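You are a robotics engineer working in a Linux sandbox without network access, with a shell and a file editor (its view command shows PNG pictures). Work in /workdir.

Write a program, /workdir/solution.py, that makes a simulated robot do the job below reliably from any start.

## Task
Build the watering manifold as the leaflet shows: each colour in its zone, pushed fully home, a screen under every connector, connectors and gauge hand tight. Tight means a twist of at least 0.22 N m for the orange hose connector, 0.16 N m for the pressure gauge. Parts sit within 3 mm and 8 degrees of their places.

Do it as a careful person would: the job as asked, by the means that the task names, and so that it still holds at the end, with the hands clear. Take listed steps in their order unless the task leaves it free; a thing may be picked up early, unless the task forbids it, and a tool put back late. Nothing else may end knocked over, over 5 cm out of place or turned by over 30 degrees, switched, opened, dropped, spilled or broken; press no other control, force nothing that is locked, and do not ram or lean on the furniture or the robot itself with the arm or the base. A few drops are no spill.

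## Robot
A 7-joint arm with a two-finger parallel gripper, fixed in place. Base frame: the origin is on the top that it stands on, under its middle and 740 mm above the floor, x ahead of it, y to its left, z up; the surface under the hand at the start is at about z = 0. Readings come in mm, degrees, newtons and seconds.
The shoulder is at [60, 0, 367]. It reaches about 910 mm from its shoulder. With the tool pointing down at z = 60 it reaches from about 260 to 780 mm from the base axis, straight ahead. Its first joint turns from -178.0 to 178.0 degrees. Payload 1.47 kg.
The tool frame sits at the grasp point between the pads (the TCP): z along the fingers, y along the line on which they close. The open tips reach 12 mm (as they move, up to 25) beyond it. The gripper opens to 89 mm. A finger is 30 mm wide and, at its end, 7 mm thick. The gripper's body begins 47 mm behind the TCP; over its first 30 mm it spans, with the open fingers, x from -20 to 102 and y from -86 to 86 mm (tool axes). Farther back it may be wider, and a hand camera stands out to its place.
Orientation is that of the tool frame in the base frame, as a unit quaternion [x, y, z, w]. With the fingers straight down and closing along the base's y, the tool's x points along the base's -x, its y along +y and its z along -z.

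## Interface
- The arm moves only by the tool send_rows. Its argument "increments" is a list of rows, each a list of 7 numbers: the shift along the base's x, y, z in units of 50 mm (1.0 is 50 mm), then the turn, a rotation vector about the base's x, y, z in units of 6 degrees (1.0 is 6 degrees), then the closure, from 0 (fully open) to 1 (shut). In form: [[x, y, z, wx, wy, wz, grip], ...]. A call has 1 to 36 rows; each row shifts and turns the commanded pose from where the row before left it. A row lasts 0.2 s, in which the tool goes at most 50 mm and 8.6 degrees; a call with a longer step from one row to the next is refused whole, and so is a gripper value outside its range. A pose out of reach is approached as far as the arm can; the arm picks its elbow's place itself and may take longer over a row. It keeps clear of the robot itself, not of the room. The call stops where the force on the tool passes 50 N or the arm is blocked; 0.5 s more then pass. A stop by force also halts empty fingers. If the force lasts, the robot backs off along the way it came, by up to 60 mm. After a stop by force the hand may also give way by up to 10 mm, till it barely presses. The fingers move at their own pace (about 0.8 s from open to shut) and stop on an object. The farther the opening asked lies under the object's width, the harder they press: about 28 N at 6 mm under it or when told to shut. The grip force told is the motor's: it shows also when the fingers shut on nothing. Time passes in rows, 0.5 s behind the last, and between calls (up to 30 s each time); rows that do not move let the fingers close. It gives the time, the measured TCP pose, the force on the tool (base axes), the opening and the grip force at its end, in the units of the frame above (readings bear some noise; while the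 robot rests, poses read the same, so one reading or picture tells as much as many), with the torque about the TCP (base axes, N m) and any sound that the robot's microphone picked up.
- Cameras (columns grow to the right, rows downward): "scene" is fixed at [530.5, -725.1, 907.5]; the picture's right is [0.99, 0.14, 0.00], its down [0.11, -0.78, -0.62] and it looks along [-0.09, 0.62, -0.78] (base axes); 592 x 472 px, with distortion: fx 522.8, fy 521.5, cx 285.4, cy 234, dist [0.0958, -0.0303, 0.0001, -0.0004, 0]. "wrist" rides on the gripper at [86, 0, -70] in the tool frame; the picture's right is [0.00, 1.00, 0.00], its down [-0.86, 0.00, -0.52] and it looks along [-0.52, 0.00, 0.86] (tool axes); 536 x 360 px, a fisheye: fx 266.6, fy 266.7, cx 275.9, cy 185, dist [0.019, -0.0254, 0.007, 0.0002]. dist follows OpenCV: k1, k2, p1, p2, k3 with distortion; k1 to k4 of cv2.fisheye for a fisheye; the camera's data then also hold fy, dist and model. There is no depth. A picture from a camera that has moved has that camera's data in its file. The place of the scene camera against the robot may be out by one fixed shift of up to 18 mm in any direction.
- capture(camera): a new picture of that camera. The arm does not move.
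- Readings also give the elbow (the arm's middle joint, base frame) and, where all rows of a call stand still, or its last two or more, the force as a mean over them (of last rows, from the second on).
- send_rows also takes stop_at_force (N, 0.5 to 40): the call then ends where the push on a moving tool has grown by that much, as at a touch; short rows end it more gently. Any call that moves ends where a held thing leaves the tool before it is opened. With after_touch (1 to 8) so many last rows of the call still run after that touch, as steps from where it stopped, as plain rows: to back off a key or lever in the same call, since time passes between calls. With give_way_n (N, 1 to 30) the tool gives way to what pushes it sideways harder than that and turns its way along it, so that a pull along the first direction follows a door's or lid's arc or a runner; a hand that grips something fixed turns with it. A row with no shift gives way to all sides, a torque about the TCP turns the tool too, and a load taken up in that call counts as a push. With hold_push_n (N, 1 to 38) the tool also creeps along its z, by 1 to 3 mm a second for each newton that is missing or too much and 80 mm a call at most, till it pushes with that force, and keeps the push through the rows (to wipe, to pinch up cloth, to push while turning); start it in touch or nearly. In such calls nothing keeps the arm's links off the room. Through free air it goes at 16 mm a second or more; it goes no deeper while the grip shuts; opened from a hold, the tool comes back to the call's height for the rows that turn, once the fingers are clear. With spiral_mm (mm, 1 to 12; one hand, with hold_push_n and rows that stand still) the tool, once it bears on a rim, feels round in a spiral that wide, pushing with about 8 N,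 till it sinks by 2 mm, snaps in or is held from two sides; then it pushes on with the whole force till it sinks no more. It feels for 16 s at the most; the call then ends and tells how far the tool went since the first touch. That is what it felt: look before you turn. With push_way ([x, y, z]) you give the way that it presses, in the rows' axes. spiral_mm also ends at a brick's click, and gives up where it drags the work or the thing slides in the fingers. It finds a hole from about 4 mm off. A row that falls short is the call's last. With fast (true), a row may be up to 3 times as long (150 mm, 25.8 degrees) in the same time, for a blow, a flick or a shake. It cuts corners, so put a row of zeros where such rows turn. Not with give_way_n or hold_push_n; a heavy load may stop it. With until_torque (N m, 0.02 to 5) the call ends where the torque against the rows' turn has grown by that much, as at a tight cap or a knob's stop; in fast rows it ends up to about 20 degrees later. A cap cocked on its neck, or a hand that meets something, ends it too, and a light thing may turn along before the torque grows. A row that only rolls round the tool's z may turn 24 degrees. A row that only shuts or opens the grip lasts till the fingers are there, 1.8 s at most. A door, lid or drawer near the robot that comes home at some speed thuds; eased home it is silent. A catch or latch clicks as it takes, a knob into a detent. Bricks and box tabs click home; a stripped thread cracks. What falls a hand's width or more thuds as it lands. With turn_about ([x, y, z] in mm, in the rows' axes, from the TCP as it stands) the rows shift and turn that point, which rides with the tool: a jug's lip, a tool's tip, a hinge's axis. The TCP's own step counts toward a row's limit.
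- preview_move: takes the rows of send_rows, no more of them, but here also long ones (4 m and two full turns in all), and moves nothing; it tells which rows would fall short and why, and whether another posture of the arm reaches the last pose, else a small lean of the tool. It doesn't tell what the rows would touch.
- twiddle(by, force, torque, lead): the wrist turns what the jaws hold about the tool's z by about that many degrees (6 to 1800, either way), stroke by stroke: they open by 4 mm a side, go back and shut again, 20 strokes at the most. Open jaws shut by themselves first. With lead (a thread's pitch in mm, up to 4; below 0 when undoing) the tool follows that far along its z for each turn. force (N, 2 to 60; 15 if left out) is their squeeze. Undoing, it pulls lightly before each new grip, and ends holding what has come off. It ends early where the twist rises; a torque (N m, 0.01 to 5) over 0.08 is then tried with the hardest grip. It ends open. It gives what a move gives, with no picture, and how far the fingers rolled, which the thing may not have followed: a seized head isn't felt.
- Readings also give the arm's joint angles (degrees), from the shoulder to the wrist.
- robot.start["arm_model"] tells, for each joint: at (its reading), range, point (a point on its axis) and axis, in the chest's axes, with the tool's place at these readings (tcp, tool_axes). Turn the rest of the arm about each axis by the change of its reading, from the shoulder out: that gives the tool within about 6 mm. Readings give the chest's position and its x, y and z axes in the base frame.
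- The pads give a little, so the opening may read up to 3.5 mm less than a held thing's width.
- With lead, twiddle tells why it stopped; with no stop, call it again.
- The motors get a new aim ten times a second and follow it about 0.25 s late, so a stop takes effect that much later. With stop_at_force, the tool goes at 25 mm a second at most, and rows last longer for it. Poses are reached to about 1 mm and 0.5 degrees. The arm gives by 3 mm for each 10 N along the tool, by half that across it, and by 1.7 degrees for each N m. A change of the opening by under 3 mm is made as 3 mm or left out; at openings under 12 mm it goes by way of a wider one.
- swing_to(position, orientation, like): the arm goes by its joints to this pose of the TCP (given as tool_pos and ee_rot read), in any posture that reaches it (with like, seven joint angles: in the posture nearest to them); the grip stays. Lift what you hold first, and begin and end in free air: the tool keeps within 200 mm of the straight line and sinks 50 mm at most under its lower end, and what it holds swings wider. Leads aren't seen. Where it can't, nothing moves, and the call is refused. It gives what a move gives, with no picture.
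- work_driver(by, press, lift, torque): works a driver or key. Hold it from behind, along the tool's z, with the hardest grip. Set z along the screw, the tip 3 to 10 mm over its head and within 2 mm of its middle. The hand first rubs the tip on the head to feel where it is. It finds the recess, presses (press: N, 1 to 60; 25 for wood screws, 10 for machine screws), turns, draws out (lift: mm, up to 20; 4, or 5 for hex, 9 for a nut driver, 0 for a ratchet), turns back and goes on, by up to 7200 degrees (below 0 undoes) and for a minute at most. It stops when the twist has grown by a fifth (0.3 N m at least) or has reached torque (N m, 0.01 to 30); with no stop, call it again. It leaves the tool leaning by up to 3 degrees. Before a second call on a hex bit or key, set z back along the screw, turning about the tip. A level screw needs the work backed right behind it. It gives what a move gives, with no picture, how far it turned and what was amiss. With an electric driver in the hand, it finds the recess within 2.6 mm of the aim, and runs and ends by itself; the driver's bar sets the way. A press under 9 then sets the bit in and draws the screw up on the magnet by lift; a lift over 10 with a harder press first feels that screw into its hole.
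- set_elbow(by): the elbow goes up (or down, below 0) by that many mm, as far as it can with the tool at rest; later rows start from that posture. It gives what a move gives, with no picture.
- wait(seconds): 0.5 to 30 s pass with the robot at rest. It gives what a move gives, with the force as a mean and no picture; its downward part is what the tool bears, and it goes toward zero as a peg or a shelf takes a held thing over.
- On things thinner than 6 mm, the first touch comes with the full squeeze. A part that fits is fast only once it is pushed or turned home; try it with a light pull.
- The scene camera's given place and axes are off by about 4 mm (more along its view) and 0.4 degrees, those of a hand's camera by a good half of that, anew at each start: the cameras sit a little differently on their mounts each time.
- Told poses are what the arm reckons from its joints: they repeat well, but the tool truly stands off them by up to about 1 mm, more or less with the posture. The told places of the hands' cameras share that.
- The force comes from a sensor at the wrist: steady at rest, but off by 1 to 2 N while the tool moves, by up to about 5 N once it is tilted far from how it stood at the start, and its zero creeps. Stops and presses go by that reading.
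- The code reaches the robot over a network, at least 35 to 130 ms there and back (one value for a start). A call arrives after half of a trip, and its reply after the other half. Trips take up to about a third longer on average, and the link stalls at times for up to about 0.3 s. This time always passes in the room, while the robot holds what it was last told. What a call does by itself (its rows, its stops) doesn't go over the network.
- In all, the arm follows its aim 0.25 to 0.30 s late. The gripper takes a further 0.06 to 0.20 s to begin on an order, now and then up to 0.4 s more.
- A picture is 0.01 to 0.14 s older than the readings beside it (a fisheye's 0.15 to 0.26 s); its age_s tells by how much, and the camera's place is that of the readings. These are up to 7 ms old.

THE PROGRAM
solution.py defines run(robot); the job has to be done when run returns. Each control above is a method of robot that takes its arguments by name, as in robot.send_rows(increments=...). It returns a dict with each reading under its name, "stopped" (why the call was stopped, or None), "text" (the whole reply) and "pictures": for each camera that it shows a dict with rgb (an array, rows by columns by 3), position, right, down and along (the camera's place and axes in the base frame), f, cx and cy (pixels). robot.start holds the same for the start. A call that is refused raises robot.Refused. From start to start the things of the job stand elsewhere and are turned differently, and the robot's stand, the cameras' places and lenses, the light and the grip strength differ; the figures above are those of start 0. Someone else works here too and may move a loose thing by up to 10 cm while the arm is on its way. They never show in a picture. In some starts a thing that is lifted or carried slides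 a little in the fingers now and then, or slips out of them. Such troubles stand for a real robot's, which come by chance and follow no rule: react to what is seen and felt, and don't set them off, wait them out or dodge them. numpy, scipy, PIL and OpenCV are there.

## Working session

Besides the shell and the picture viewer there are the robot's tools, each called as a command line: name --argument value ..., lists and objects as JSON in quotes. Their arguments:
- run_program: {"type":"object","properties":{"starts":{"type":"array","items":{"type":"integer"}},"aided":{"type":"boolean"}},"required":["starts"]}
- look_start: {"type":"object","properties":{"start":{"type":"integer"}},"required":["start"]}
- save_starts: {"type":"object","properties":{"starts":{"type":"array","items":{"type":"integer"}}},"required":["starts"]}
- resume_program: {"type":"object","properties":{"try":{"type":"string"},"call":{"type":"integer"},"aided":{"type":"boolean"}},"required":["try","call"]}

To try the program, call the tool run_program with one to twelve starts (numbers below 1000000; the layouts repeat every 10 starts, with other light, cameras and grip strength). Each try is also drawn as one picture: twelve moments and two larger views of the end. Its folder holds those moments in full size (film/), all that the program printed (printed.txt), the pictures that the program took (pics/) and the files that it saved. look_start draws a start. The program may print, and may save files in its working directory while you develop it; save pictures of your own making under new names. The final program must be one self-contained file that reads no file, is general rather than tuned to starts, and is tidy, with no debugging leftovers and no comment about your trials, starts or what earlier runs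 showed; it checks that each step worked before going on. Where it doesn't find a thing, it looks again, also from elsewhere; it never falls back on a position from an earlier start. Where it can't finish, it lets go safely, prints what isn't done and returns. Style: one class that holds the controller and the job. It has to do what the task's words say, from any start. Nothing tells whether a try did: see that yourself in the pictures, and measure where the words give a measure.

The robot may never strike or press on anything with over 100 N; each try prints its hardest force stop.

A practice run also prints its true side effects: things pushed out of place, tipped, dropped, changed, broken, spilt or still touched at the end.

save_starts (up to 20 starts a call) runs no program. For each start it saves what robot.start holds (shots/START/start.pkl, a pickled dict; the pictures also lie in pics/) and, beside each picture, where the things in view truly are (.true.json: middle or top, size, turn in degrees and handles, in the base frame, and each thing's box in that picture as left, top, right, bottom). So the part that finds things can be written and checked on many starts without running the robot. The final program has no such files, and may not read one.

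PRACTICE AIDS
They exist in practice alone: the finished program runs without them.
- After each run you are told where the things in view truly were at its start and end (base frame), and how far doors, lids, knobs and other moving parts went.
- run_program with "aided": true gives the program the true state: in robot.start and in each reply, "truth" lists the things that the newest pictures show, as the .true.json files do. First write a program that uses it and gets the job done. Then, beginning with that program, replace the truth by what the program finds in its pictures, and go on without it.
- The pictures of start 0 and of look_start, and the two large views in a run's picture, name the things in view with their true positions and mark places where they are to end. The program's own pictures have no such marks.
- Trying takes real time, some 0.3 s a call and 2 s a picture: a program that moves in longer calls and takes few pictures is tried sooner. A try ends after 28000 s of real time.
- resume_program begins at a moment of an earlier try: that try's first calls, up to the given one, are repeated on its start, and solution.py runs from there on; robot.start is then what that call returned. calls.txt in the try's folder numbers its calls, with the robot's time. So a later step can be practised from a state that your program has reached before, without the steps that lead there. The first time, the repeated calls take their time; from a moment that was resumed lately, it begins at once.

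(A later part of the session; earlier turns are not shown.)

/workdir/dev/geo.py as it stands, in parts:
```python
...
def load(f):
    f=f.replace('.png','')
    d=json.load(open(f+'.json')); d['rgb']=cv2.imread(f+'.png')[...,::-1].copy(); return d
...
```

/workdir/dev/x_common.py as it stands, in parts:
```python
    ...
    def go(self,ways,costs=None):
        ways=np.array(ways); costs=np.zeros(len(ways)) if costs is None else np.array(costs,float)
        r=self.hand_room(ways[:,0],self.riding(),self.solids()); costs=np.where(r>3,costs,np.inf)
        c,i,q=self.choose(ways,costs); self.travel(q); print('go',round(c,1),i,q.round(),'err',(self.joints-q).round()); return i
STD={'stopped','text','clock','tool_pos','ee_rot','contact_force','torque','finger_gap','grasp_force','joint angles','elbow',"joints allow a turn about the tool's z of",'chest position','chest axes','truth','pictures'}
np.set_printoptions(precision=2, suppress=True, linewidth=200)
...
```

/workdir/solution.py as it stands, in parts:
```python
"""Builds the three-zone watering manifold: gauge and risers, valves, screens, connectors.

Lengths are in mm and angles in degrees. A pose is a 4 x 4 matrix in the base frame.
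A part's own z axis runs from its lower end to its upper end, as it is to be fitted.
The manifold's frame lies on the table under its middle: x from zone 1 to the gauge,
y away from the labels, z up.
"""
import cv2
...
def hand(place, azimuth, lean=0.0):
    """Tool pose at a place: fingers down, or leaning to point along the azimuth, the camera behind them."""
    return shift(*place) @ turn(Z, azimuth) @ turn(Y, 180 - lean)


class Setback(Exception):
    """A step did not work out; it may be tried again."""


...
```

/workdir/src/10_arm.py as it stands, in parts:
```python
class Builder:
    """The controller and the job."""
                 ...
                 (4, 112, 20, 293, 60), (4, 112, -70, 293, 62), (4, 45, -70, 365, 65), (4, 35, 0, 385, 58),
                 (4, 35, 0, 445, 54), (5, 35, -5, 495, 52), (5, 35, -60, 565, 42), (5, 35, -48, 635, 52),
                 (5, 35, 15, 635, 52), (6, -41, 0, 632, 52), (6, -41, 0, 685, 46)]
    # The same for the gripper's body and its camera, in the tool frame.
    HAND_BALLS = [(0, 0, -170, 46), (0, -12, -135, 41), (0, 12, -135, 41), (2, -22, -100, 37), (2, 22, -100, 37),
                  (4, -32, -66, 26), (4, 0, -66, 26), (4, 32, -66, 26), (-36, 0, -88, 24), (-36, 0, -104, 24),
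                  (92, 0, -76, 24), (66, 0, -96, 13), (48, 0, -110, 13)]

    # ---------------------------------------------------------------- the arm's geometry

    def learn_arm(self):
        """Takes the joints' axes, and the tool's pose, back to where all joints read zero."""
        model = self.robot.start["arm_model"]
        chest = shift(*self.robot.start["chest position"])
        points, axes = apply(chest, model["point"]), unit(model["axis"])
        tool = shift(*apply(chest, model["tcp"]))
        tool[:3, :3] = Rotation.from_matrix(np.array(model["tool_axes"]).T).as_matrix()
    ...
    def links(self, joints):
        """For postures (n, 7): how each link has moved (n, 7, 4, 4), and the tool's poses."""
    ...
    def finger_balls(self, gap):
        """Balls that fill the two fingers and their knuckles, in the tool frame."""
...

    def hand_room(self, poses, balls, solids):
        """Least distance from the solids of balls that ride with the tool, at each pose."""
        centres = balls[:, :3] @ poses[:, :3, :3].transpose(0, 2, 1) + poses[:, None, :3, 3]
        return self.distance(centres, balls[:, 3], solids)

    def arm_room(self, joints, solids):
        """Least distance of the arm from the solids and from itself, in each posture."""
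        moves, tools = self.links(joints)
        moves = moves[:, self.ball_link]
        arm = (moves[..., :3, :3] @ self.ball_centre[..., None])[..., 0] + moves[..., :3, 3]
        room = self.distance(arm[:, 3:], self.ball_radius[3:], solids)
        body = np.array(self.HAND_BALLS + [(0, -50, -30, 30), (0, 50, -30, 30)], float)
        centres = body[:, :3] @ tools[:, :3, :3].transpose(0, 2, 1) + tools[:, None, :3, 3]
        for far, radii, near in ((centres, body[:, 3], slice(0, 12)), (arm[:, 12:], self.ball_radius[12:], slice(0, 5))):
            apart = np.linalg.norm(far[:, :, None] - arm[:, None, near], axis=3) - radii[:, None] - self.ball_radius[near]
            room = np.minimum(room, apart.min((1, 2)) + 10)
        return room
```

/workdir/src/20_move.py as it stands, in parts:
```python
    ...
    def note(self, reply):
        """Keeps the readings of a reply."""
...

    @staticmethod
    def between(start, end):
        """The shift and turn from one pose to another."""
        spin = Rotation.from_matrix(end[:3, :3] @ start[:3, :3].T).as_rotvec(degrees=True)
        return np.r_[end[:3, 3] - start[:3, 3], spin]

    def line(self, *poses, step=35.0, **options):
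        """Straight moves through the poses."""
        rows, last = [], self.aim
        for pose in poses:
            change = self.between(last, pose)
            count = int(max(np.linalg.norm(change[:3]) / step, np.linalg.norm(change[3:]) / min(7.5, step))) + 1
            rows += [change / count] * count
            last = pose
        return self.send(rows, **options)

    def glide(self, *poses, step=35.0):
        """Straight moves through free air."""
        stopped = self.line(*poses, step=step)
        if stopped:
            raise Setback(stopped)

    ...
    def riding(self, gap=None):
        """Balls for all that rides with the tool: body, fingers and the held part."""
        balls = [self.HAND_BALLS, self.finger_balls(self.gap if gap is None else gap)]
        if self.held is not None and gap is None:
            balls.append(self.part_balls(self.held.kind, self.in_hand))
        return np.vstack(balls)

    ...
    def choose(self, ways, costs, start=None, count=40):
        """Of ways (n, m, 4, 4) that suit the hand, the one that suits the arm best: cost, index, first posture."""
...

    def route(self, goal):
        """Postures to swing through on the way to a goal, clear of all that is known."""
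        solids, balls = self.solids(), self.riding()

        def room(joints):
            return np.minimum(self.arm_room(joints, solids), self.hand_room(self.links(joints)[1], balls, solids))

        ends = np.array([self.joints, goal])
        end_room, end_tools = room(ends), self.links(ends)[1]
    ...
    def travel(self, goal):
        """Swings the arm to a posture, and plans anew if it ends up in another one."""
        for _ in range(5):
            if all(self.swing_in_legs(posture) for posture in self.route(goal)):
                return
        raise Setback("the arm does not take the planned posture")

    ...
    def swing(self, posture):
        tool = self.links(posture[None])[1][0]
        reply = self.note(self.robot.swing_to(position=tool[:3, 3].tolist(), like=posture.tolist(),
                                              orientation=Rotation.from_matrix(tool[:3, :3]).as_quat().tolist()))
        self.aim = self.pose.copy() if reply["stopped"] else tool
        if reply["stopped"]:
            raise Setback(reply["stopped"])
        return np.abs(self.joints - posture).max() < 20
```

```bash
cd /workdir && cat > src/00_head.py <<'EOF'
"""Builds the three-zone watering manifold: gauge and risers, valves, screens, connectors.

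Lengths are in mm and angles in degrees. A pose is a 4 x 4 matrix in the base frame.
A part's own z axis runs from its lower end to its upper end, as it is to be fitted;
a valve's x axis points to its handle. The manifold's frame lies on the table under
its middle: x from zone 1 to the gauge, y away from the labels, z up.
"""
from types import SimpleNamespace

import cv2
import numpy as np
from scipy.optimize import least_squares
from scipy.sparse.csgraph import dijkstra
from scipy.spatial.transform import Rotation

X, Y, Z = np.eye(3)


def unit(v):
    v = np.asarray(v, float)
    return v / np.maximum(np.linalg.norm(v, axis=-1, keepdims=True), 1e-9)


def shift(x=0.0, y=0.0, z=0.0):
    """The pose of a shift; arrays give arrays of poses, here and below."""
    place = np.stack(np.broadcast_arrays(x, y, z), -1)
    pose = np.zeros(place.shape[:-1] + (4, 4)) + np.eye(4)
    pose[..., :3, 3] = place
    return pose


def turn(axis, degrees=1.0):
    spin = np.asarray(axis, float) * np.asarray(degrees, float)[..., None]
    pose = np.zeros(spin.shape[:-1] + (4, 4)) + np.eye(4)
    pose[..., :3, :3] = Rotation.from_rotvec(spin.reshape(-1, 3), degrees=True).as_matrix().reshape(spin.shape + (3,))
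    return pose


def moved(pose, centre, twists):
    """A pose after shifts, and turns about a centre, given as (..., 6)."""
    twists = np.asarray(twists, float)
    return shift(*np.moveaxis(centre + twists[..., :3], -1, 0)) @ turn(twists[..., 3:]) @ shift(*-centre) @ pose


def apply(pose, points):
    points = np.asarray(points, float)
    return points @ np.swapaxes(pose[..., :3, :3], -1, -2) + (pose[..., :3, 3] if points.ndim == 1 else pose[..., None, :3, 3])


def inverse(pose):
    return np.linalg.inv(pose)


def angle(a, b):
    return np.degrees(np.arccos(np.clip(np.sum(unit(a) * unit(b), axis=-1), -1, 1)))


def heading(v):
    return np.degrees(np.arctan2(v[1], v[0]))


def wrap(degrees):
    return (degrees + 180) % 360 - 180


def grid(*ranges):
    """All combinations of the values, as one flat array for each range."""
    return [a.ravel() for a in np.meshgrid(*ranges, indexing="ij")]


def hand(place, azimuth, lean=0.0):
    """Tool pose at a place: fingers down, or leaning to point along the azimuth, the camera behind them."""
    return shift(*place) @ turn(Z, azimuth) @ turn(Y, 180 - np.asarray(lean))


class Setback(Exception):
    """A step did not work out; it may be tried again."""


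EOF
python3 - <<'EOF'
s=open('/workdir/src/10_arm.py').read()
a=s.index("    # ---------------------------------------------------------------- the arm's geometry")
open('/workdir/src/05_const.py','w').write(s[:a])
s=s[a:]
a=s.index('    @staticmethod\n    def distance'); b=s.index('    def hand_room')
s=s[:a]+'''    @staticmethod
    def distance(centres, radii, solids):
        """Least distance of sets of balls (n, m, 3) from the solids, for each set; 60 at the most."""
        def gaps(points, solid):
            place = solid[:12].reshape(3, 4)
            out = np.abs(place[:, :3] @ points + place[:, 3:]) - solid[12:15, None]
            wide = np.hypot(np.maximum(out[0], 0), np.maximum(out[1], 0)) + np.minimum(np.maximum(out[0], out[1]), 0)
            wide -= solid[15]
            return np.hypot(np.maximum(wide, 0), np.maximum(out[2], 0)) + np.minimum(np.maximum(wide, out[2]), 0)

        centres, nearest = centres.astype(np.float32), np.full(len(centres), 60.0)
        middles = centres.mean(1)
        spans = (np.linalg.norm(centres - middles[:, None], axis=2) + radii).max(1)
        for solid in np.asarray(solids, np.float32):
            near = gaps(middles.T, solid) - spans < nearest
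            if near.any():
                apart = gaps(centres[near].reshape(-1, 3).T, solid).reshape(near.sum(), -1) - radii
                nearest[near] = np.minimum(nearest[near], apart.min(1))
        return nearest

'''+s[b:]
s=s.replace('''        centres = balls[:, :3] @ poses[:, :3, :3].transpose(0, 2, 1) + poses[:, None, :3, 3]
        return self.distance(centres, balls[:, 3], solids)''','''        return self.distance(apply(poses.reshape(-1, 4, 4), balls[:, :3]), balls[:, 3], solids).reshape(poses.shape[:-2])''')
s=s.replace('''    def arm_room(self, joints, solids):
        """Least distance of the arm from the solids and from itself, in each posture."""
        moves, tools = self.links(joints)
        moves = moves[:, self.ball_link]
        arm = (moves[..., :3, :3] @ self.ball_centre[..., None])[..., 0] + moves[..., :3, 3]
''','''    def arm_balls(self, joints):
        """The centres of the arm's balls, and the tool's pose, in each posture."""
        moves, tools = self.links(joints)
        moves = moves[:, self.ball_link]
        return (moves[..., :3, :3] @ self.ball_centre[..., None])[..., 0] + moves[..., :3, 3], tools

    def arm_room(self, joints, solids):
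        """Least distance of the arm from the solids and from itself, in each posture."""
        arm, tools = self.arm_balls(joints)
''').replace("centres = body[:, :3] @ tools[:, :3, :3].transpose(0, 2, 1) + tools[:, None, :3, 3]","centres = apply(tools, body[:, :3])")
open('/workdir/src/10_arm.py','w').write(s+'\n')
EOF
cat >> src/05_const.py <<'EOF'
    PORTS = (-120, -40, 40, 120)  # x of the three zones and of the gauge's port
    RIM = 72.0  # height of their mouths
    SOCKET = 19.0  # depth of a socket, in the manifold and in a valve
    LABEL_Y, LABEL_Z = -39.0, 12.4
    RISERS = {"white": 62, "grey": 76, "purple": 90}  # with their lengths, in the order of the zones
    VALVES = ("red", "blue", "green")
    # Strong colours: hue, its tolerance and least strength, in the plane of log(R/G) and log(B/G).
    HUES = {"red": (-10, 22, 0.4), "orange": (-55, 16, 0.75), "green": (-144, 30, 0.28),
            "blue": (132, 25, 0.33), "purple": (57, 28, 0.22)}
    COLOURS = (*HUES, "white", "grey", "black", "wood", None)

EOF
cat > src/25_shapes.py <<'EOF'
    # ---------------------------------------------------------------- the things

    def shape(self, bodies, grips=(), tilts=(), rolls=(0,)):
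        """A kind of thing made of round bodies, each with the x of its axis and a profile.

        A profile runs from the middle below, up the wall, to the middle on top, as (radius, height,
        colour of the next stretch). Grips are stretches (from, to, radius) that the pads can hold.
        The thing can rest at each of the tilts, rolled about its axis by any of the rolls.
        """
        skin, cylinders, profiles = [], [], []
        for x, profile in bodies:
            corners = np.array([p[:2] for p in profile], float)
            colours = np.array([self.COLOURS.index(p[2]) for p in profile[:-1]])
            normals = unit(np.diff(corners, axis=0))[:, ::-1] * [1, -1]
            profiles.append(SimpleNamespace(x=x, corners=corners, colours=colours, normals=normals))
            for a, b, (out, up), colour in zip(corners, corners[1:], normals, colours):
                area = np.pi * (a[0] + b[0]) * np.linalg.norm(b - a)
                count = max(int(area / (1.1 * corners[:, 0].max() + 6)), 8)
                r, s = (a + (np.arange(count)[:, None] + 0.5) / count * (b - a)).T
                cos, sin = np.cos(2.39996 * np.arange(count)), np.sin(2.39996 * np.arange(count))
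                skin.append(np.stack(np.broadcast_arrays(x + r * cos, r * sin, s, out * cos, out * sin, up,
                                                         area * r / r.sum(), colour), 1))
                steps = np.linspace(a, b, int(abs(b[0] - a[0]) / 2) + 2) if b[1] > a[1] else []
                cylinders += [(x, p[1], q[1], max(p[0], q[0])) for p, q in zip(steps, steps[1:])]
        skin = np.vstack(skin)
        main = profiles[0]
        return SimpleNamespace(points=skin[:, :3], normals=skin[:, 3:6], areas=skin[:, 6], colours=skin[:, 7].astype(int),
                               profiles=profiles, cylinders=cylinders, grips=grips, tilts=tilts, rolls=rolls,
                               length=main.corners[-1, 1], radius=main.corners[:, 0].max(),
                               middle=np.average(skin[:, :3], 0, skin[:, 6]) * Z)

    def learn_shapes(self):
        shapes = self.shapes = {}
        for c, length in self.RISERS.items():
            tube = [(0, 0, None), (10.5, 0, c), (13.35, 0, c), (13.35, length, c), (10.5, length, None), (0, length, None)]
            shapes[c + " riser"] = self.shape([(0, tube)], [(0, length, 13.35)], (90, 0))
        for c in self.VALVES:
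            body = [(0, 0, None), (13.5, 0, c), (16.8, 0, c), (16.8, 21, c), (19.5, 27, c), (19.5, 43, c), (14.5, 53, c),
                    (13, 53, c), (13, 66, c), (9.5, 66, None), (0, 66, None)]
            handle = [(0, 20, "black"), (4.3, 20, "black"), (4.3, 50, "black"), (0, 50, None)]
            shapes[c + " valve"] = self.shape([(0, body), (30, handle)], [(0, 21, 16.8), (27, 43, 19.5), (53, 66, 13)],
                                              (90, 0, 180), (59, 90, 135, 180, 225, 270, 301))
        c = "orange"
        nut = [(0, 0, None), (13, 0, c), (17.5, 0, c), (17.5, 15, c), (10, 17, c), (10, 22, c), (8, 22, c), (8, 40, c),
               (4.5, 40, None), (0, 40, None)]
        shapes["connector"] = self.shape([(0, nut)], [(0, 15, 17.5), (24, 40, 8)], (0, 90, 111, 180))
        cone = [(0, 0, None), (4, 0, "black"), (7.5, 15, "red"), (12.5, 15, "red"), (12.5, 18, "red"), (7, 18, "black"),
                (0, 18, None)]
        shapes["screen"] = self.shape([(0, cone)], [(12, 18, 7.5)], (0, 60, 180))
        c = "black"
        case = [(0, 0, None), (6.5, 0, None), (6.5, 11, None), (8, 11, None), (8, 19, c), (24, 19, c), (24, 38, c),
                (25, 38, c), (25, 43, c), (23, 43, "white"), (0, 43, None)]
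        shapes["gauge"] = self.shape([(0, case)], [(19, 43, 24.6)], (0, 47, 90, 180))

    def rest(self, shape, tilt, roll=0.0):
        """The pose of a thing that rests at a tilt with its middle over the origin."""
        pose = turn(Y, tilt) @ turn(Z, roll) @ shift(*-shape.middle)
        return shift(z=-self.lowest(shape, pose)) @ pose

    @staticmethod
    def lowest(shape, pose):
        level = np.hypot(pose[2, 0], pose[2, 1])
        return min((pose[2, 3] + pose[2, 0] * p.x + pose[2, 2] * p.corners[:, 1] - level * p.corners[:, 0]).min()
                   for p in shape.profiles)

    def part_solids(self, kind, pose):
        return [self.solid(pose @ shift(x, 0, (low + high) / 2), (0, 0, (high - low) / 2), radius)
                for x, low, high, radius in self.shapes[kind].cylinders]

    def part_balls(self, kind, pose):
        """Balls that fill a part."""
        return np.array([[*apply(pose, (x, 0, s)), radius] for x, low, high, radius in self.shapes[kind].cylinders
                         for s in np.linspace(low, high, int((high - low) / radius) + 3)[1:-1]])

    def fixtures(self):
        """What stands on the bench besides the parts and may hide them, as solids."""
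        at, solid = self.manifold, self.solid
        things = [solid(at @ shift(z=35) @ turn(Y, 90), (0, 0, 183), 18)]
        things += [solid(at @ shift(x, 0, self.RIM / 2), (0, 0, self.RIM / 2), 17) for x in self.PORTS]
        things += [solid(at @ shift(x, self.LABEL_Y, 6), (31, 11, 6.4)) for x in self.PORTS]
        things += [solid(at @ shift(x, -120, 12.5), (0, 0, 12.5), r) for x, r in ((-102, 11), (-52, 11), (-2, 11), (90, 9))]
        for x, y, half in ((0, 133, 212), (-760, 150, 245)):  # the leaflet, and a chart like it
            things.append(solid(at @ shift(x, y) @ turn(X, -26.8) @ shift(0, 4, 148), (half, 4, 150)))
            things.append(solid(at @ shift(x, y + 100), (half, 96, 3)))
        things += [solid(at @ shift(-390, 22, 6), (53, 175, 7)), solid(at @ shift(-775, 0, 38), (290, 135, 38))]
        return things + self.stand()

    def stand(self):
        """The robot's own plate, pedestal, pole and column."""
        return [self.solid(shift(0, 52, 85), (137, 185, 16)), self.solid(shift(z=35), (0, 0, 35), 135),
                self.solid(shift(-90, 180, 500), (0, 0, 500), 40), self.solid(shift(60, 0, 170), (0, 0, 70), 60)]

    def solids(self, without=None):
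        """All that the arm keeps clear of: table, wall, boards, fixtures and parts."""
        if self.manifold is None:
            return self.stand() + [self.solid(shift(z=-500), (3e3, 3e3, 700))]
        at, solid = self.manifold, self.solid
        things = [solid(at @ shift(z=-500), (3e3, 3e3, 500)), solid(at @ shift(0, 850), (3e3, 500, 3e3)),
                  solid(at @ shift(0, -4, 6), (189, 51, 6)), solid(at @ shift(0, -120, 3), (136, 26, 3)),
                  solid(at @ shift(1295), (1e3, 1e3, 2)), solid(at @ shift(1420), (1e3, 1e3, 45))]
        for part in self.loose + self.fitted:
            if part is not without:
                things += self.part_solids(part.kind, part.pose)
        return things + self.fixtures()

EOF
cat > src/30_see.py <<'EOF'
    # ---------------------------------------------------------------- seeing

    def view(self, picture, mount=np.eye(4)):
        """A picture with its camera, and for each colour how surely (-1 to 1) each pixel has it."""
        told = shift(*picture["position"])
        told[:3, :3] = Rotation.from_matrix(np.array([picture[k] for k in ("right", "down", "along")]).T).as_matrix()
        rgb = np.asarray(picture["rgb"], np.float32)[..., :3]
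        log = np.log(cv2.GaussianBlur(rgb, (0, 0), 0.6) + 8)
        tint = np.dstack([log[..., 0] - log[..., 1], log[..., 2] - log[..., 1], log.mean(2)])
        wood = np.array([0.16, -0.28, 4.95])
        for within in (0.15, 0.1, 0.07, 0.07):
            like = tint[::3, ::3][(np.linalg.norm(tint[::3, ::3, :2] - wood[:2], axis=2) < within) & (tint[::3, ::3, 2] > 4)]
            wood = np.median(like, 0) if len(like) > 300 else wood
        u, v, light = np.moveaxis(tint - (wood - [0.15, -0.28, 0]).astype(np.float32), 2, 0)
        strength, hue = np.hypot(u, v), np.degrees(np.arctan2(v, u))
        maps = [np.minimum((strength - least) / 0.1, (within - np.abs(wrap(hue - centre))) / 6)
                for centre, within, least in self.HUES.values()]
        plain = (0.16 - strength) / 0.05
        maps += [np.minimum(plain, (light + 0.35) / 0.15), np.minimum(plain, (0.7 - np.abs(light + 0.5)) / 0.15),
                 np.minimum((-0.85 - light) / 0.15, (0.45 - strength) / 0.1),
                 (0.17 - np.hypot(u - 0.17, v + 0.33)) / 0.05, np.zeros_like(u)]
        colours = np.clip(maps, -1, 1)
        colours[:, [0, -1]] = colours[:, :, [0, -1]] = 0
        return SimpleNamespace(rgb=rgb, colours=colours, told=told, pose=told @ mount, lens=picture,
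                               hidden=np.pad(np.zeros(np.subtract(u.shape, 2), bool), 1, constant_values=True))

    def look(self):
        """A picture from the hand at rest."""
        self.note(self.robot.wait(seconds=0.5))
        view = self.view(self.robot.capture(camera="wrist")["pictures"]["wrist"], self.mount)
        view.tool, view.gap, view.joints = self.pose, self.gap, self.joints
        return view

    @staticmethod
    def project(view, points):
        lens, k = view.lens, view.lens["dist"]
        q = (points - view.pose[:3, 3]) @ view.pose[:3, :3]
        r = np.hypot(q[..., 0], q[..., 1]) + 1e-9
        off_axis = np.arctan2(r, q[..., 2])
        if lens["model"] == "fisheye":
            t, k = np.minimum(off_axis, 1.5), k[::-1]
        else:
            t, k = np.tan(np.minimum(off_axis, 0.85)), [k[4], k[1], k[0]]
        return q[..., :2] * (t * np.polyval([*k, 1], t * t) / r)[..., None] * [lens["f"], lens["fy"]] + [lens["cx"], lens["cy"]]

    @staticmethod
    def cells(view, pixels):
        """The rows and columns of pixels, kept inside the picture."""
        height, width = view.hidden.shape
        return np.clip(pixels[..., 1] + 0.5, 0, height - 1).astype(int), np.clip(pixels[..., 0] + 0.5, 0, width - 1).astype(int)

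    def hide(self, view, bench=True):
        """Leaves out of a view the robot and, with bench, all but the bare table and the loose parts."""
        around = np.radians(np.arange(0, 360, 15))
        ring = np.stack([np.cos(around), np.sin(around), 0 * around], 1)
        square = np.clip(ring * np.sqrt(2), -1, 1)
        arm = np.c_[self.arm_balls(view.joints[None])[0][0], self.ball_radius][:12]
        fingers = np.vstack([self.finger_balls(view.gap), self.HAND_BALLS[5:8]])
        mask = np.zeros(view.hidden.shape, np.uint8)
        outlines = []
        if bench:
            table = apply(self.manifold, square * [400, 390, 0] + [-108, -48, 0])
            cv2.fillPoly(mask, [self.project(view, table).round().astype(np.int32)], 1)
            mask = 1 - mask
            for solid in self.fixtures() + [s for part in self.fitted for s in self.part_solids(part.kind, part.pose)]:
                points = square * solid[12:15] + ring * solid[15] + np.linspace(-1, 1, 7)[:, None, None] * solid[14] * Z
                outlines.append(apply(inverse(np.r_[solid[:12], 0, 0, 0, 1].reshape(4, 4)), points.reshape(-1, 3)))
        for *centre, radius in np.vstack([arm, np.c_[apply(view.tool, fingers[:, :3]), fingers[:, 3] + 2]]):
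            outlines.append(centre + radius * np.vstack([ring, ring[:, [2, 0, 1]], ring[:, [1, 2, 0]]]))
        for points in outlines:
            if angle(points - view.pose[:3, 3], view.pose[:3, 2]).min() < 75:
                cv2.fillConvexPoly(mask, cv2.convexHull(self.project(view, points).round().astype(np.int32)), 1)
        view.hidden |= cv2.dilate(mask, np.ones((3, 3))).astype(bool) | (view.rgb.max(2) < 4)
        view.colours[:, view.hidden] = 0
        return view

    def cover(self, shape, poses, views, grow=0.0):
        """For each pose: the area over which the views show the thing's colours less that over
        which they show others, and the area in sight."""
        shown = in_sight = 0
        points = shape.points + grow * shape.normals
        for view in views:
            eyes = ((view.pose[:3, 3] - poses[:, None, :3, 3]) @ poses[:, :3, :3])
            areas = np.maximum((unit(eyes - points) * shape.normals).sum(2), 0) * shape.areas
            rows, columns = self.cells(view, self.project(view, apply(poses, points)))
            shown += (areas * view.colours[shape.colours, rows, columns]).sum(1)
            in_sight += (areas * ~view.hidden[rows, columns] * (shape.colours < len(self.COLOURS) - 1)).sum(1)
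        return shown / len(views), in_sight / len(views)

    def search(self, shape, poses, views, freedoms):
        """The pose that suits the views best, by trying the poses and ever smaller moves of the best."""
        for scale in (1, 0.7, 0.45, 0.3, 0.15, 0.08):
            best = poses[np.argsort(-self.cover(shape, poses, views)[0])[:2 + int(6 * scale)]]
            poses = [moved(pose, apply(pose, shape.middle), self.random.normal(0, scale, (22, len(freedoms(pose)))) @ freedoms(pose))
                     for pose in best]
            poses = np.vstack([best, *poses])
        return poses[np.argmax(self.cover(shape, poses, views)[0])]

    def likeness(self, shape, pose, views):
        """How well (1 at best) the views show the thing there and no more of its colour around it."""
        inside, area = self.cover(shape, pose[None], views)
        around, more = self.cover(shape, pose[None], views, grow=shape.radius / 2)
        return float((inside[0] - max(around[0] / (more[0] + 1) - 0.55, 0) * 1.5 * area[0]) / (area[0] + shape.areas.sum() / 40))

    @staticmethod
    def outline(shape, eye):
        """Points on the edges of a thing as seen from an eye in its frame, the edges' directions and colours."""
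        found = []
        for body in shape.profiles:
            ex, ey, ez = eye - body.x * X
            toward, away = np.arctan2(ey, ex), np.hypot(ex, ey)
            for k, ((r, s), (out, up), colour) in enumerate(zip(body.corners, body.normals, body.colours)):
                if r > 0:  # the ring between two stretches, where they part in colour or one faces away
                    around = np.linspace(0, 2 * np.pi, int(2.5 * r) + 8, endpoint=False)
                    before, after = (n[0] * (away * np.cos(around - toward) - r) + n[1] * (ez - s) > 0 for n in body.normals[k - 1:k + 1])
                    keep = (before != after) | (before & (colour != body.colours[k - 1]))
                    colours = np.where(before & after, min(colour, body.colours[k - 1]), np.where(after, colour, body.colours[k - 1]))
                    cos, sin = np.cos(around), np.sin(around)
                    found.append(np.stack(np.broadcast_arrays(body.x + r * cos, r * sin, s, -sin, cos, 0, colours), 1)[keep])
                rise = body.corners[k + 1] - body.corners[k]
                side = (r - up / out * (ez - s)) / (away + 1e-9) if out > 0.3 else 1
                if abs(side) < 1:  # the two lines along which the wall turns away
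                    r, s = (body.corners[k] + np.linspace(0, 1, int(rise[1] / 2.5) + 3)[1:-1, None] * rise).T
                    for around in toward + np.arccos(side) * np.array([1, -1]):
                        cos, sin = np.cos(around), np.sin(around)
                        found.append(np.stack(np.broadcast_arrays(body.x + r * cos, r * sin, s, -up * cos, -up * sin, out, colour), 1))
        found = np.vstack(found)
        sight = found[:, None, :3] + unit(eye - found[:, None, :3]) * np.geomspace(1, 60, 14)[:, None]
        for body in shape.profiles:
            inside = np.hypot(sight[..., 0] - body.x, sight[..., 1]) + 0.3 < np.interp(sight[..., 2], *body.corners.T[::-1], 0, 0)
            found, sight = found[~inside.any(1)], sight[~inside.any(1)]
        return found[:, :3], found[:, 3:6], found[:, 6].astype(int)

    def edges(self, view, points, directions, colours, reach, channels):
        """Looks across each point's edge for the steepest change: its pixel, the way across, and a weight."""
        pixels = self.project(view, points)
        across = unit(self.project(view, points + 0.1 * directions) - pixels)[:, ::-1] * [1, -1]
        steps = np.arange(-reach - 1.5, reach + 1.6, 0.5)
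        strips = (pixels[:, None] + steps[:, None] * across[:, None]).astype(np.float32)
        values = cv2.remap(view.rgb, strips[..., 0], strips[..., 1], cv2.INTER_LINEAR) @ channels
        slope = np.linalg.norm(values[:, 4:] - values[:, :-4], axis=2)
        peaks = (slope[:, 1:-1] >= np.maximum(slope[:, :-2], slope[:, 2:])) * slope[:, 1:-1] * np.exp(-0.5 * (steps[3:-3] / reach) ** 2)
        best = peaks.argmax(1)
        before, top, after = (slope[np.arange(len(best)), best + k] for k in range(3))
        offset = steps[3:-3][best] + np.clip(0.25 * (after - before) / (2 * top - before - after + 1e-6), -0.3, 0.3)
        pixels = pixels + offset[:, None] * across
        beside = self.cells(view, pixels[:, None] + np.array([-2.5, -1.5, 1.5, 2.5])[:, None] * across[:, None])
        valid = (view.colours[(colours[:, None], *beside)].max(1) > 0) & ~view.hidden[beside].any(1)
        return pixels, across, valid * np.clip((peaks.max(1) - 8) / 25, 0, 1)

    def adjust(self, pixels_of, edges, start, tolerance):
        """The parameters, each about 1 in size, that put the model's pixels on the edges found."""
        found, across, weight = (np.concatenate(column) for column in zip(*edges))

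        def misfit(x):
            error = weight * ((pixels_of(x) - found) * across).sum(1) / tolerance
            return np.r_[0.6 * error / np.sqrt(1 + error ** 2 / 4), x]

        return least_squares(misfit, start, method="lm", x_scale=0.1, max_nfev=12 * len(start) + 12, xtol=1e-4).x

    def refine(self, shape, pose, views, freedoms):
        """Fits the thing's outline to the edges in the views, moving it by the freedoms (k, 6) alone."""
        centre, x = apply(pose, shape.middle), np.zeros(len(freedoms))
        channels = np.array([[0.2, 0.2, 0.2], [1, -1, 0], [0.5, 0.5, -1]], np.float32).T
        for reach in (4, 3, 2, 1.5):
            now = moved(pose, centre, x @ freedoms)
            lines = [self.outline(shape, apply(inverse(now), view.pose[:3, 3])) for view in views]
            edges = [self.edges(view, apply(now, points), directions @ now[:3, :3].T, colours, reach, channels)
                     for view, (points, directions, colours) in zip(views, lines)]

            def pixels_of(x):
                trial = moved(pose, centre, x @ freedoms)
                return np.vstack([self.project(view, apply(trial, line[0])) for view, line in zip(views, lines)])

            x = self.adjust(pixels_of, edges, x, reach / 5)
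        return moved(pose, centre, x @ freedoms)

    def peaks(self, views, colours, frame, reach, size, count):
        """Places on the level of a frame, within reach of its origin, where the views show most of the colours."""
        step = max(size / 4, reach / 300)
        along = np.arange(-reach, reach, step)
        points = apply(frame, np.stack([*grid(along, along), np.zeros(len(along) ** 2)], 1))
        total = weights = 0
        for view in views:
            cells = self.cells(view, self.project(view, points))
            weight = ~view.hidden[cells] / ((points - view.pose[:3, 3]) ** 2).sum(1) ** 2
            total += weight * view.colours[colours].max(0)[cells].clip(0)
            weights += weight
        share = cv2.GaussianBlur((total / (weights + 1e-20)).reshape(len(along), -1), (0, 0), size / step / 2)
        top = ((share >= cv2.dilate(share, np.ones((9, 9)))) & (share > 0.08)).ravel()
        return points[top][np.argsort(-share.ravel()[top])[:count]]

EOF
cat > src/40_find.py <<'EOF'
    # ---------------------------------------------------------------- finding the manifold

    def aim_camera(self, point, distance, unlike=(), rolled=None):
        """Takes the camera to where it sees a point, if it can from another side than the views unlike."""
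        slant, around, roll = grid((8, 22, 36, 50), np.arange(0, 360, 45), np.arange(0, 360, 30))
        cameras = shift(*point) @ turn(Z, around) @ turn(Y, slant) @ turn(Z, roll - around) @ shift(z=distance) @ turn(X, 170)
        tools, sights = cameras @ inverse(self.camera), cameras[:, :3, 3] - point
        solids = self.solids()
        blocked = self.distance(point + unit(sights)[:, None] * np.arange(55, distance, 10)[:, None], 0, solids) < 15
        costs = (slant / 30) ** 2 + (angle(tools[:, :3, 2], -Z) / 45) ** 2 + 6 * blocked
        for view in unlike:
            costs += np.maximum(0, 35 - angle(sights, view.pose[:3, 3] - point)) / 5
        if rolled is not None:
            costs += np.abs(wrap(roll - rolled)) / 20
        room = self.hand_room(tools, self.riding(), solids)
        self.go(tools[:, None], np.where(room > 25, costs + np.maximum(0, 50 - room) / 15, np.inf))
        return self.look()

    def spot_manifold(self, view):
        """Looks for the row of labels in front of the white pipe: how well it is seen, and its frame."""
        marks = [(x + 23 + dx, self.LABEL_Y + dy, self.LABEL_Z, colour, 1.2)
                 for x, colour in zip(self.PORTS, self.VALVES) for dx in (-2, 2) for dy in (-3, 3)]
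        marks += [(x + dx, self.LABEL_Y + dy, self.LABEL_Z, "wood", 0.5) for x in self.PORTS for dx in (-40, 40) for dy in (-6, 6)]
        marks += [(x, y, 0, "wood", 0.5) for x in range(-160, 161, 40) for y in (-65, -80)]
        marks += [(x, y, 45, "white", 0.6) for x in range(-170, 171, 20) for y in (-8, 4)]
        shape = SimpleNamespace(points=np.array([m[:3] for m in marks], float), normals=np.tile(Z, (len(marks), 1)),
                                colours=np.array([self.COLOURS.index(m[3]) for m in marks]),
                                areas=np.array([m[4] for m in marks]), middle=np.zeros(3))
        poses = [shift(*place) @ turn(Z, np.arange(0, 360, 3)) @ shift(-x - 23, -self.LABEL_Y, -self.LABEL_Z)
                 for x, colour in zip(self.PORTS, self.VALVES)
                 for place in self.peaks([view], [self.COLOURS.index(colour)], shift(z=self.LABEL_Z), 900, 8, 25)]
        if not poses:
            return 0.0, None
        pose = self.search(shape, np.vstack(poses), [view], lambda pose: np.diag([3, 3, 0, 0, 0, 1.5]))
        shown, area = self.cover(shape, pose[None], [view])
        return shown[0] / (area[0] + 5), pose

    def find_manifold(self):
        """First roughly, from the scene camera or with the hand turned about; then from close by."""
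        for attempt in range(8):
            views = [self.view(self.robot.capture(camera="scene")["pictures"]["scene"]), self.look()]
            seen, pose = max((self.spot_manifold(view) for view in views), key=lambda found: found[0])
            if seen > 0.4:
                self.manifold = pose
                seen, pose = self.spot_manifold(self.aim_camera(apply(pose, (0, -50, 0)), 360))
                if seen > 0.4:
                    self.manifold = pose
                    return
            self.manifold = None
            self.glide(self.aim @ turn(Z, self.random.uniform(-120, 120) / 2 - self.joints[6] / 2) @ shift(z=-15))
        raise Setback("the manifold is not to be seen")

    def calibrate(self, views):
        """Fits the manifold's place and the camera's seat on the hand to the labels' edges in all views."""
        rim = [(dx, dy, 1, 0) for dx in range(-25, 26, 5) for dy in (-10, 10)] + [(dx, dy, 0, 1) for dx in (-30, 30) for dy in (-6, -3, 0, 3, 6)]
        points = np.array([(x + dx, self.LABEL_Y + dy, self.LABEL_Z) for x in self.PORTS for dx, dy, _, _ in rim])
        directions = np.array([(ax, ay, 0) for _ in self.PORTS for _, _, ax, ay in rim], float)
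        colours = np.full(len(points), self.COLOURS.index("wood"))
        warmth = np.array([[1], [0], [-1]], np.float32)
        rough, x = self.manifold, np.zeros(10)

        def pixels_of(x):
            self.mount = moved(np.eye(4), np.zeros(3), x[:6] * [2, 2, 2, 0.3, 0.3, 0.3])
            self.manifold = moved(rough, rough[:3, 3], np.r_[x[6:9] * [10, 10, 3], 0, 0, 3 * x[9]])
            for view in views:
                view.pose = view.told @ self.mount
            return np.vstack([self.project(view, apply(self.manifold, points)) for view in views])

        for reach in (9, 7, 5, 3, 2, 2):
            pixels_of(x)
            edges = [self.edges(view, apply(self.manifold, points), directions @ self.manifold[:3, :3].T, colours, reach, warmth)
                     for view in views]
            x = self.adjust(pixels_of, edges, x, reach / 3)
        found, across, weight = (np.concatenate(column) for column in zip(*edges))
        error = np.abs(((pixels_of(x) - found) * across).sum(1))
        if (weight * (error < 1.5)).sum() < 250:
            raise Setback("the labels are not seen well enough")
        return np.average(error, weights=weight), (weight * (error < 1.5)).sum()

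EOF
python3 - <<'EOF'
s=open('/workdir/src/20_move.py').read()
s=s.replace('''    def route(self, goal):''','''    def go(self, ways, costs):
        """Swings to the start of the best of the ways, and returns that way."""
        best = self.choose(ways, costs)
        if best is None:
            raise Setback("the arm cannot get there")
        self.travel(best[2])
        return ways[best[1]]

    def route(self, goal):''')
open('/workdir/src/20_move.py','w').write(s)
EOF
cat > src/08_init.py <<'EOF'
    def __init__(self, robot):
        self.robot, self.random = robot, np.random.default_rng(0)
        self.learn_arm()
        self.learn_shapes()
        self.note(robot.start)
        self.aim, self.closure = self.pose.copy(), float(np.clip(1 - self.gap / self.FULL_GAP, 0, 1))
        self.camera = inverse(self.pose) @ self.view(robot.start["pictures"]["wrist"]).told
        self.mount = np.eye(4)  # how the hand's camera truly sits, against its told place
        self.manifold = None
        self.loose, self.fitted = [], []
        self.held = self.in_hand = None

EOF
cat > dev/off.py <<'EOF'
# offline harness: Builder on a saved start
import glob,pickle,json,time,numpy as np,cv2,sys
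np.set_printoptions(precision=2, suppress=True, linewidth=200)
exec(''.join(open(f).read() for f in sorted(glob.glob('/workdir/src/*.py'))),globals())
class Mock:
    class Refused(Exception): pass
    def __init__(s,n): s.start=pickle.load(open(f'/workdir/shots/{n}/start.pkl','rb'))
def pic(f):
    f=f.replace('.png',''); d=json.load(open(f+'.json')); d['rgb']=cv2.imread(f+'.png')[...,::-1].copy(); return d
def save(f,im): cv2.imwrite(f,np.ascontiguousarray(np.clip(im,0,255).astype(np.uint8)[...,::-1]))
def tile(ims,cols):
    h=max(i.shape[0] for i in ims);w=max(i.shape[1] for i in ims)
    ims=[np.pad(i,((0,h-i.shape[0]),(0,w-i.shape[1]),(0,0))) for i in ims]
    while len(ims)%cols: ims.append(np.zeros_like(ims[0]))
    return np.vstack([np.hstack(ims[k:k+cols]) for k in range(0,len(ims),cols)])
EOF
cat > dev/t4.py <<'EOF'
from off import *
for s in range(20):
    b=Builder(Mock(s)); out=[]
    for c in ('scene','wrist'):
        t=time.time(); v=b.view(b.robot.start['pictures'][c]); q,p=b.spot_manifold(v)
        out.append('%s %.2f %s %.1f (%.1fs)'%(c,q,p[:2,3].round(),heading(p[:3,0]),time.time()-t))
    print(s,*out)
EOF
cd dev && python3 t4.py
```

```text
0 scene 0.77 [555. -59.] -44.8 (0.2s) wrist 0.68 [549. -78.] -44.8 (0.1s)
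1 scene 0.85 [541. -54.] -44.9 (0.2s) wrist 0.61 [556. -76.] -44.9 (0.1s)
2 scene 0.86 [469.  43.] 179.1 (0.2s) wrist 0.74 [453.  62.] 178.6 (0.1s)
3 scene 0.76 [541. -51.] -45.2 (0.2s) wrist 0.86 [553. -73.] -46.5 (0.1s)
4 scene 0.87 [ 306. -481.] -90.6 (0.2s) wrist 0.70 [ 279. -494.] -90.6 (0.1s)
5 scene 0.86 [498.  56.] 178.6 (0.2s) wrist 0.78 [510.  63.] 179.6 (0.1s)
6 scene 0.82 [459. 105.] 179.5 (0.2s) wrist 0.36 [462. 109.] -179.6 (0.2s)
7 scene 0.77 [416. 106.] 179.9 (0.2s) wrist 0.73 [409. 111.] 179.8 (0.1s)
8 scene 0.84 [ 346. -138.] -137.0 (0.2s) wrist 0.82 [ 353. -131.] -134.7 (0.2s)
9 scene 0.78 [472.  48.] -178.6 (0.2s) wrist 0.63 [453.  59.] -177.9 (0.2s)
10 scene 0.69 [537. -56.] -46.6 (0.2s) wrist 0.59 [550. -70.] -43.8 (0.1s)
11 scene 0.87 [546. -55.] -44.5 (0.2s) wrist 0.66 [554. -71.] -45.3 (0.2s)
12 scene 0.80 [449.  47.] 179.3 (0.2s) wrist 0.69 [464.  58.] 179.7 (0.1s)
13 scene 0.84 [546. -52.] -44.8 (0.2s) wrist 0.80 [549. -71.] -45.5 (0.2s)
14 scene 0.83 [ 305. -471.] -90.3 (0.3s) wrist 0.85 [ 291. -484.] -89.0 (0.2s)
15 scene 0.82 [493.  46.] 179.0 (0.2s) wrist 0.27 [504.  55.] 176.3 (0.1s)
16 scene 0.77 [454. 108.] 178.7 (0.2s) wrist 0.52 [461. 111.] 178.6 (0.1s)
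17 scene 0.80 [405. 101.] 179.5 (0.2s) wrist 0.77 [405. 109.] 179.9 (0.1s)
18 scene 0.83 [ 362. -112.] -133.9 (0.2s) wrist 0.81 [ 353. -132.] -135.6 (0.1s)
19 scene 0.76 [452.  62.] 178.8 (0.2s) wrist 0.73 [464.  61.] -178.5 (0.1s)
```

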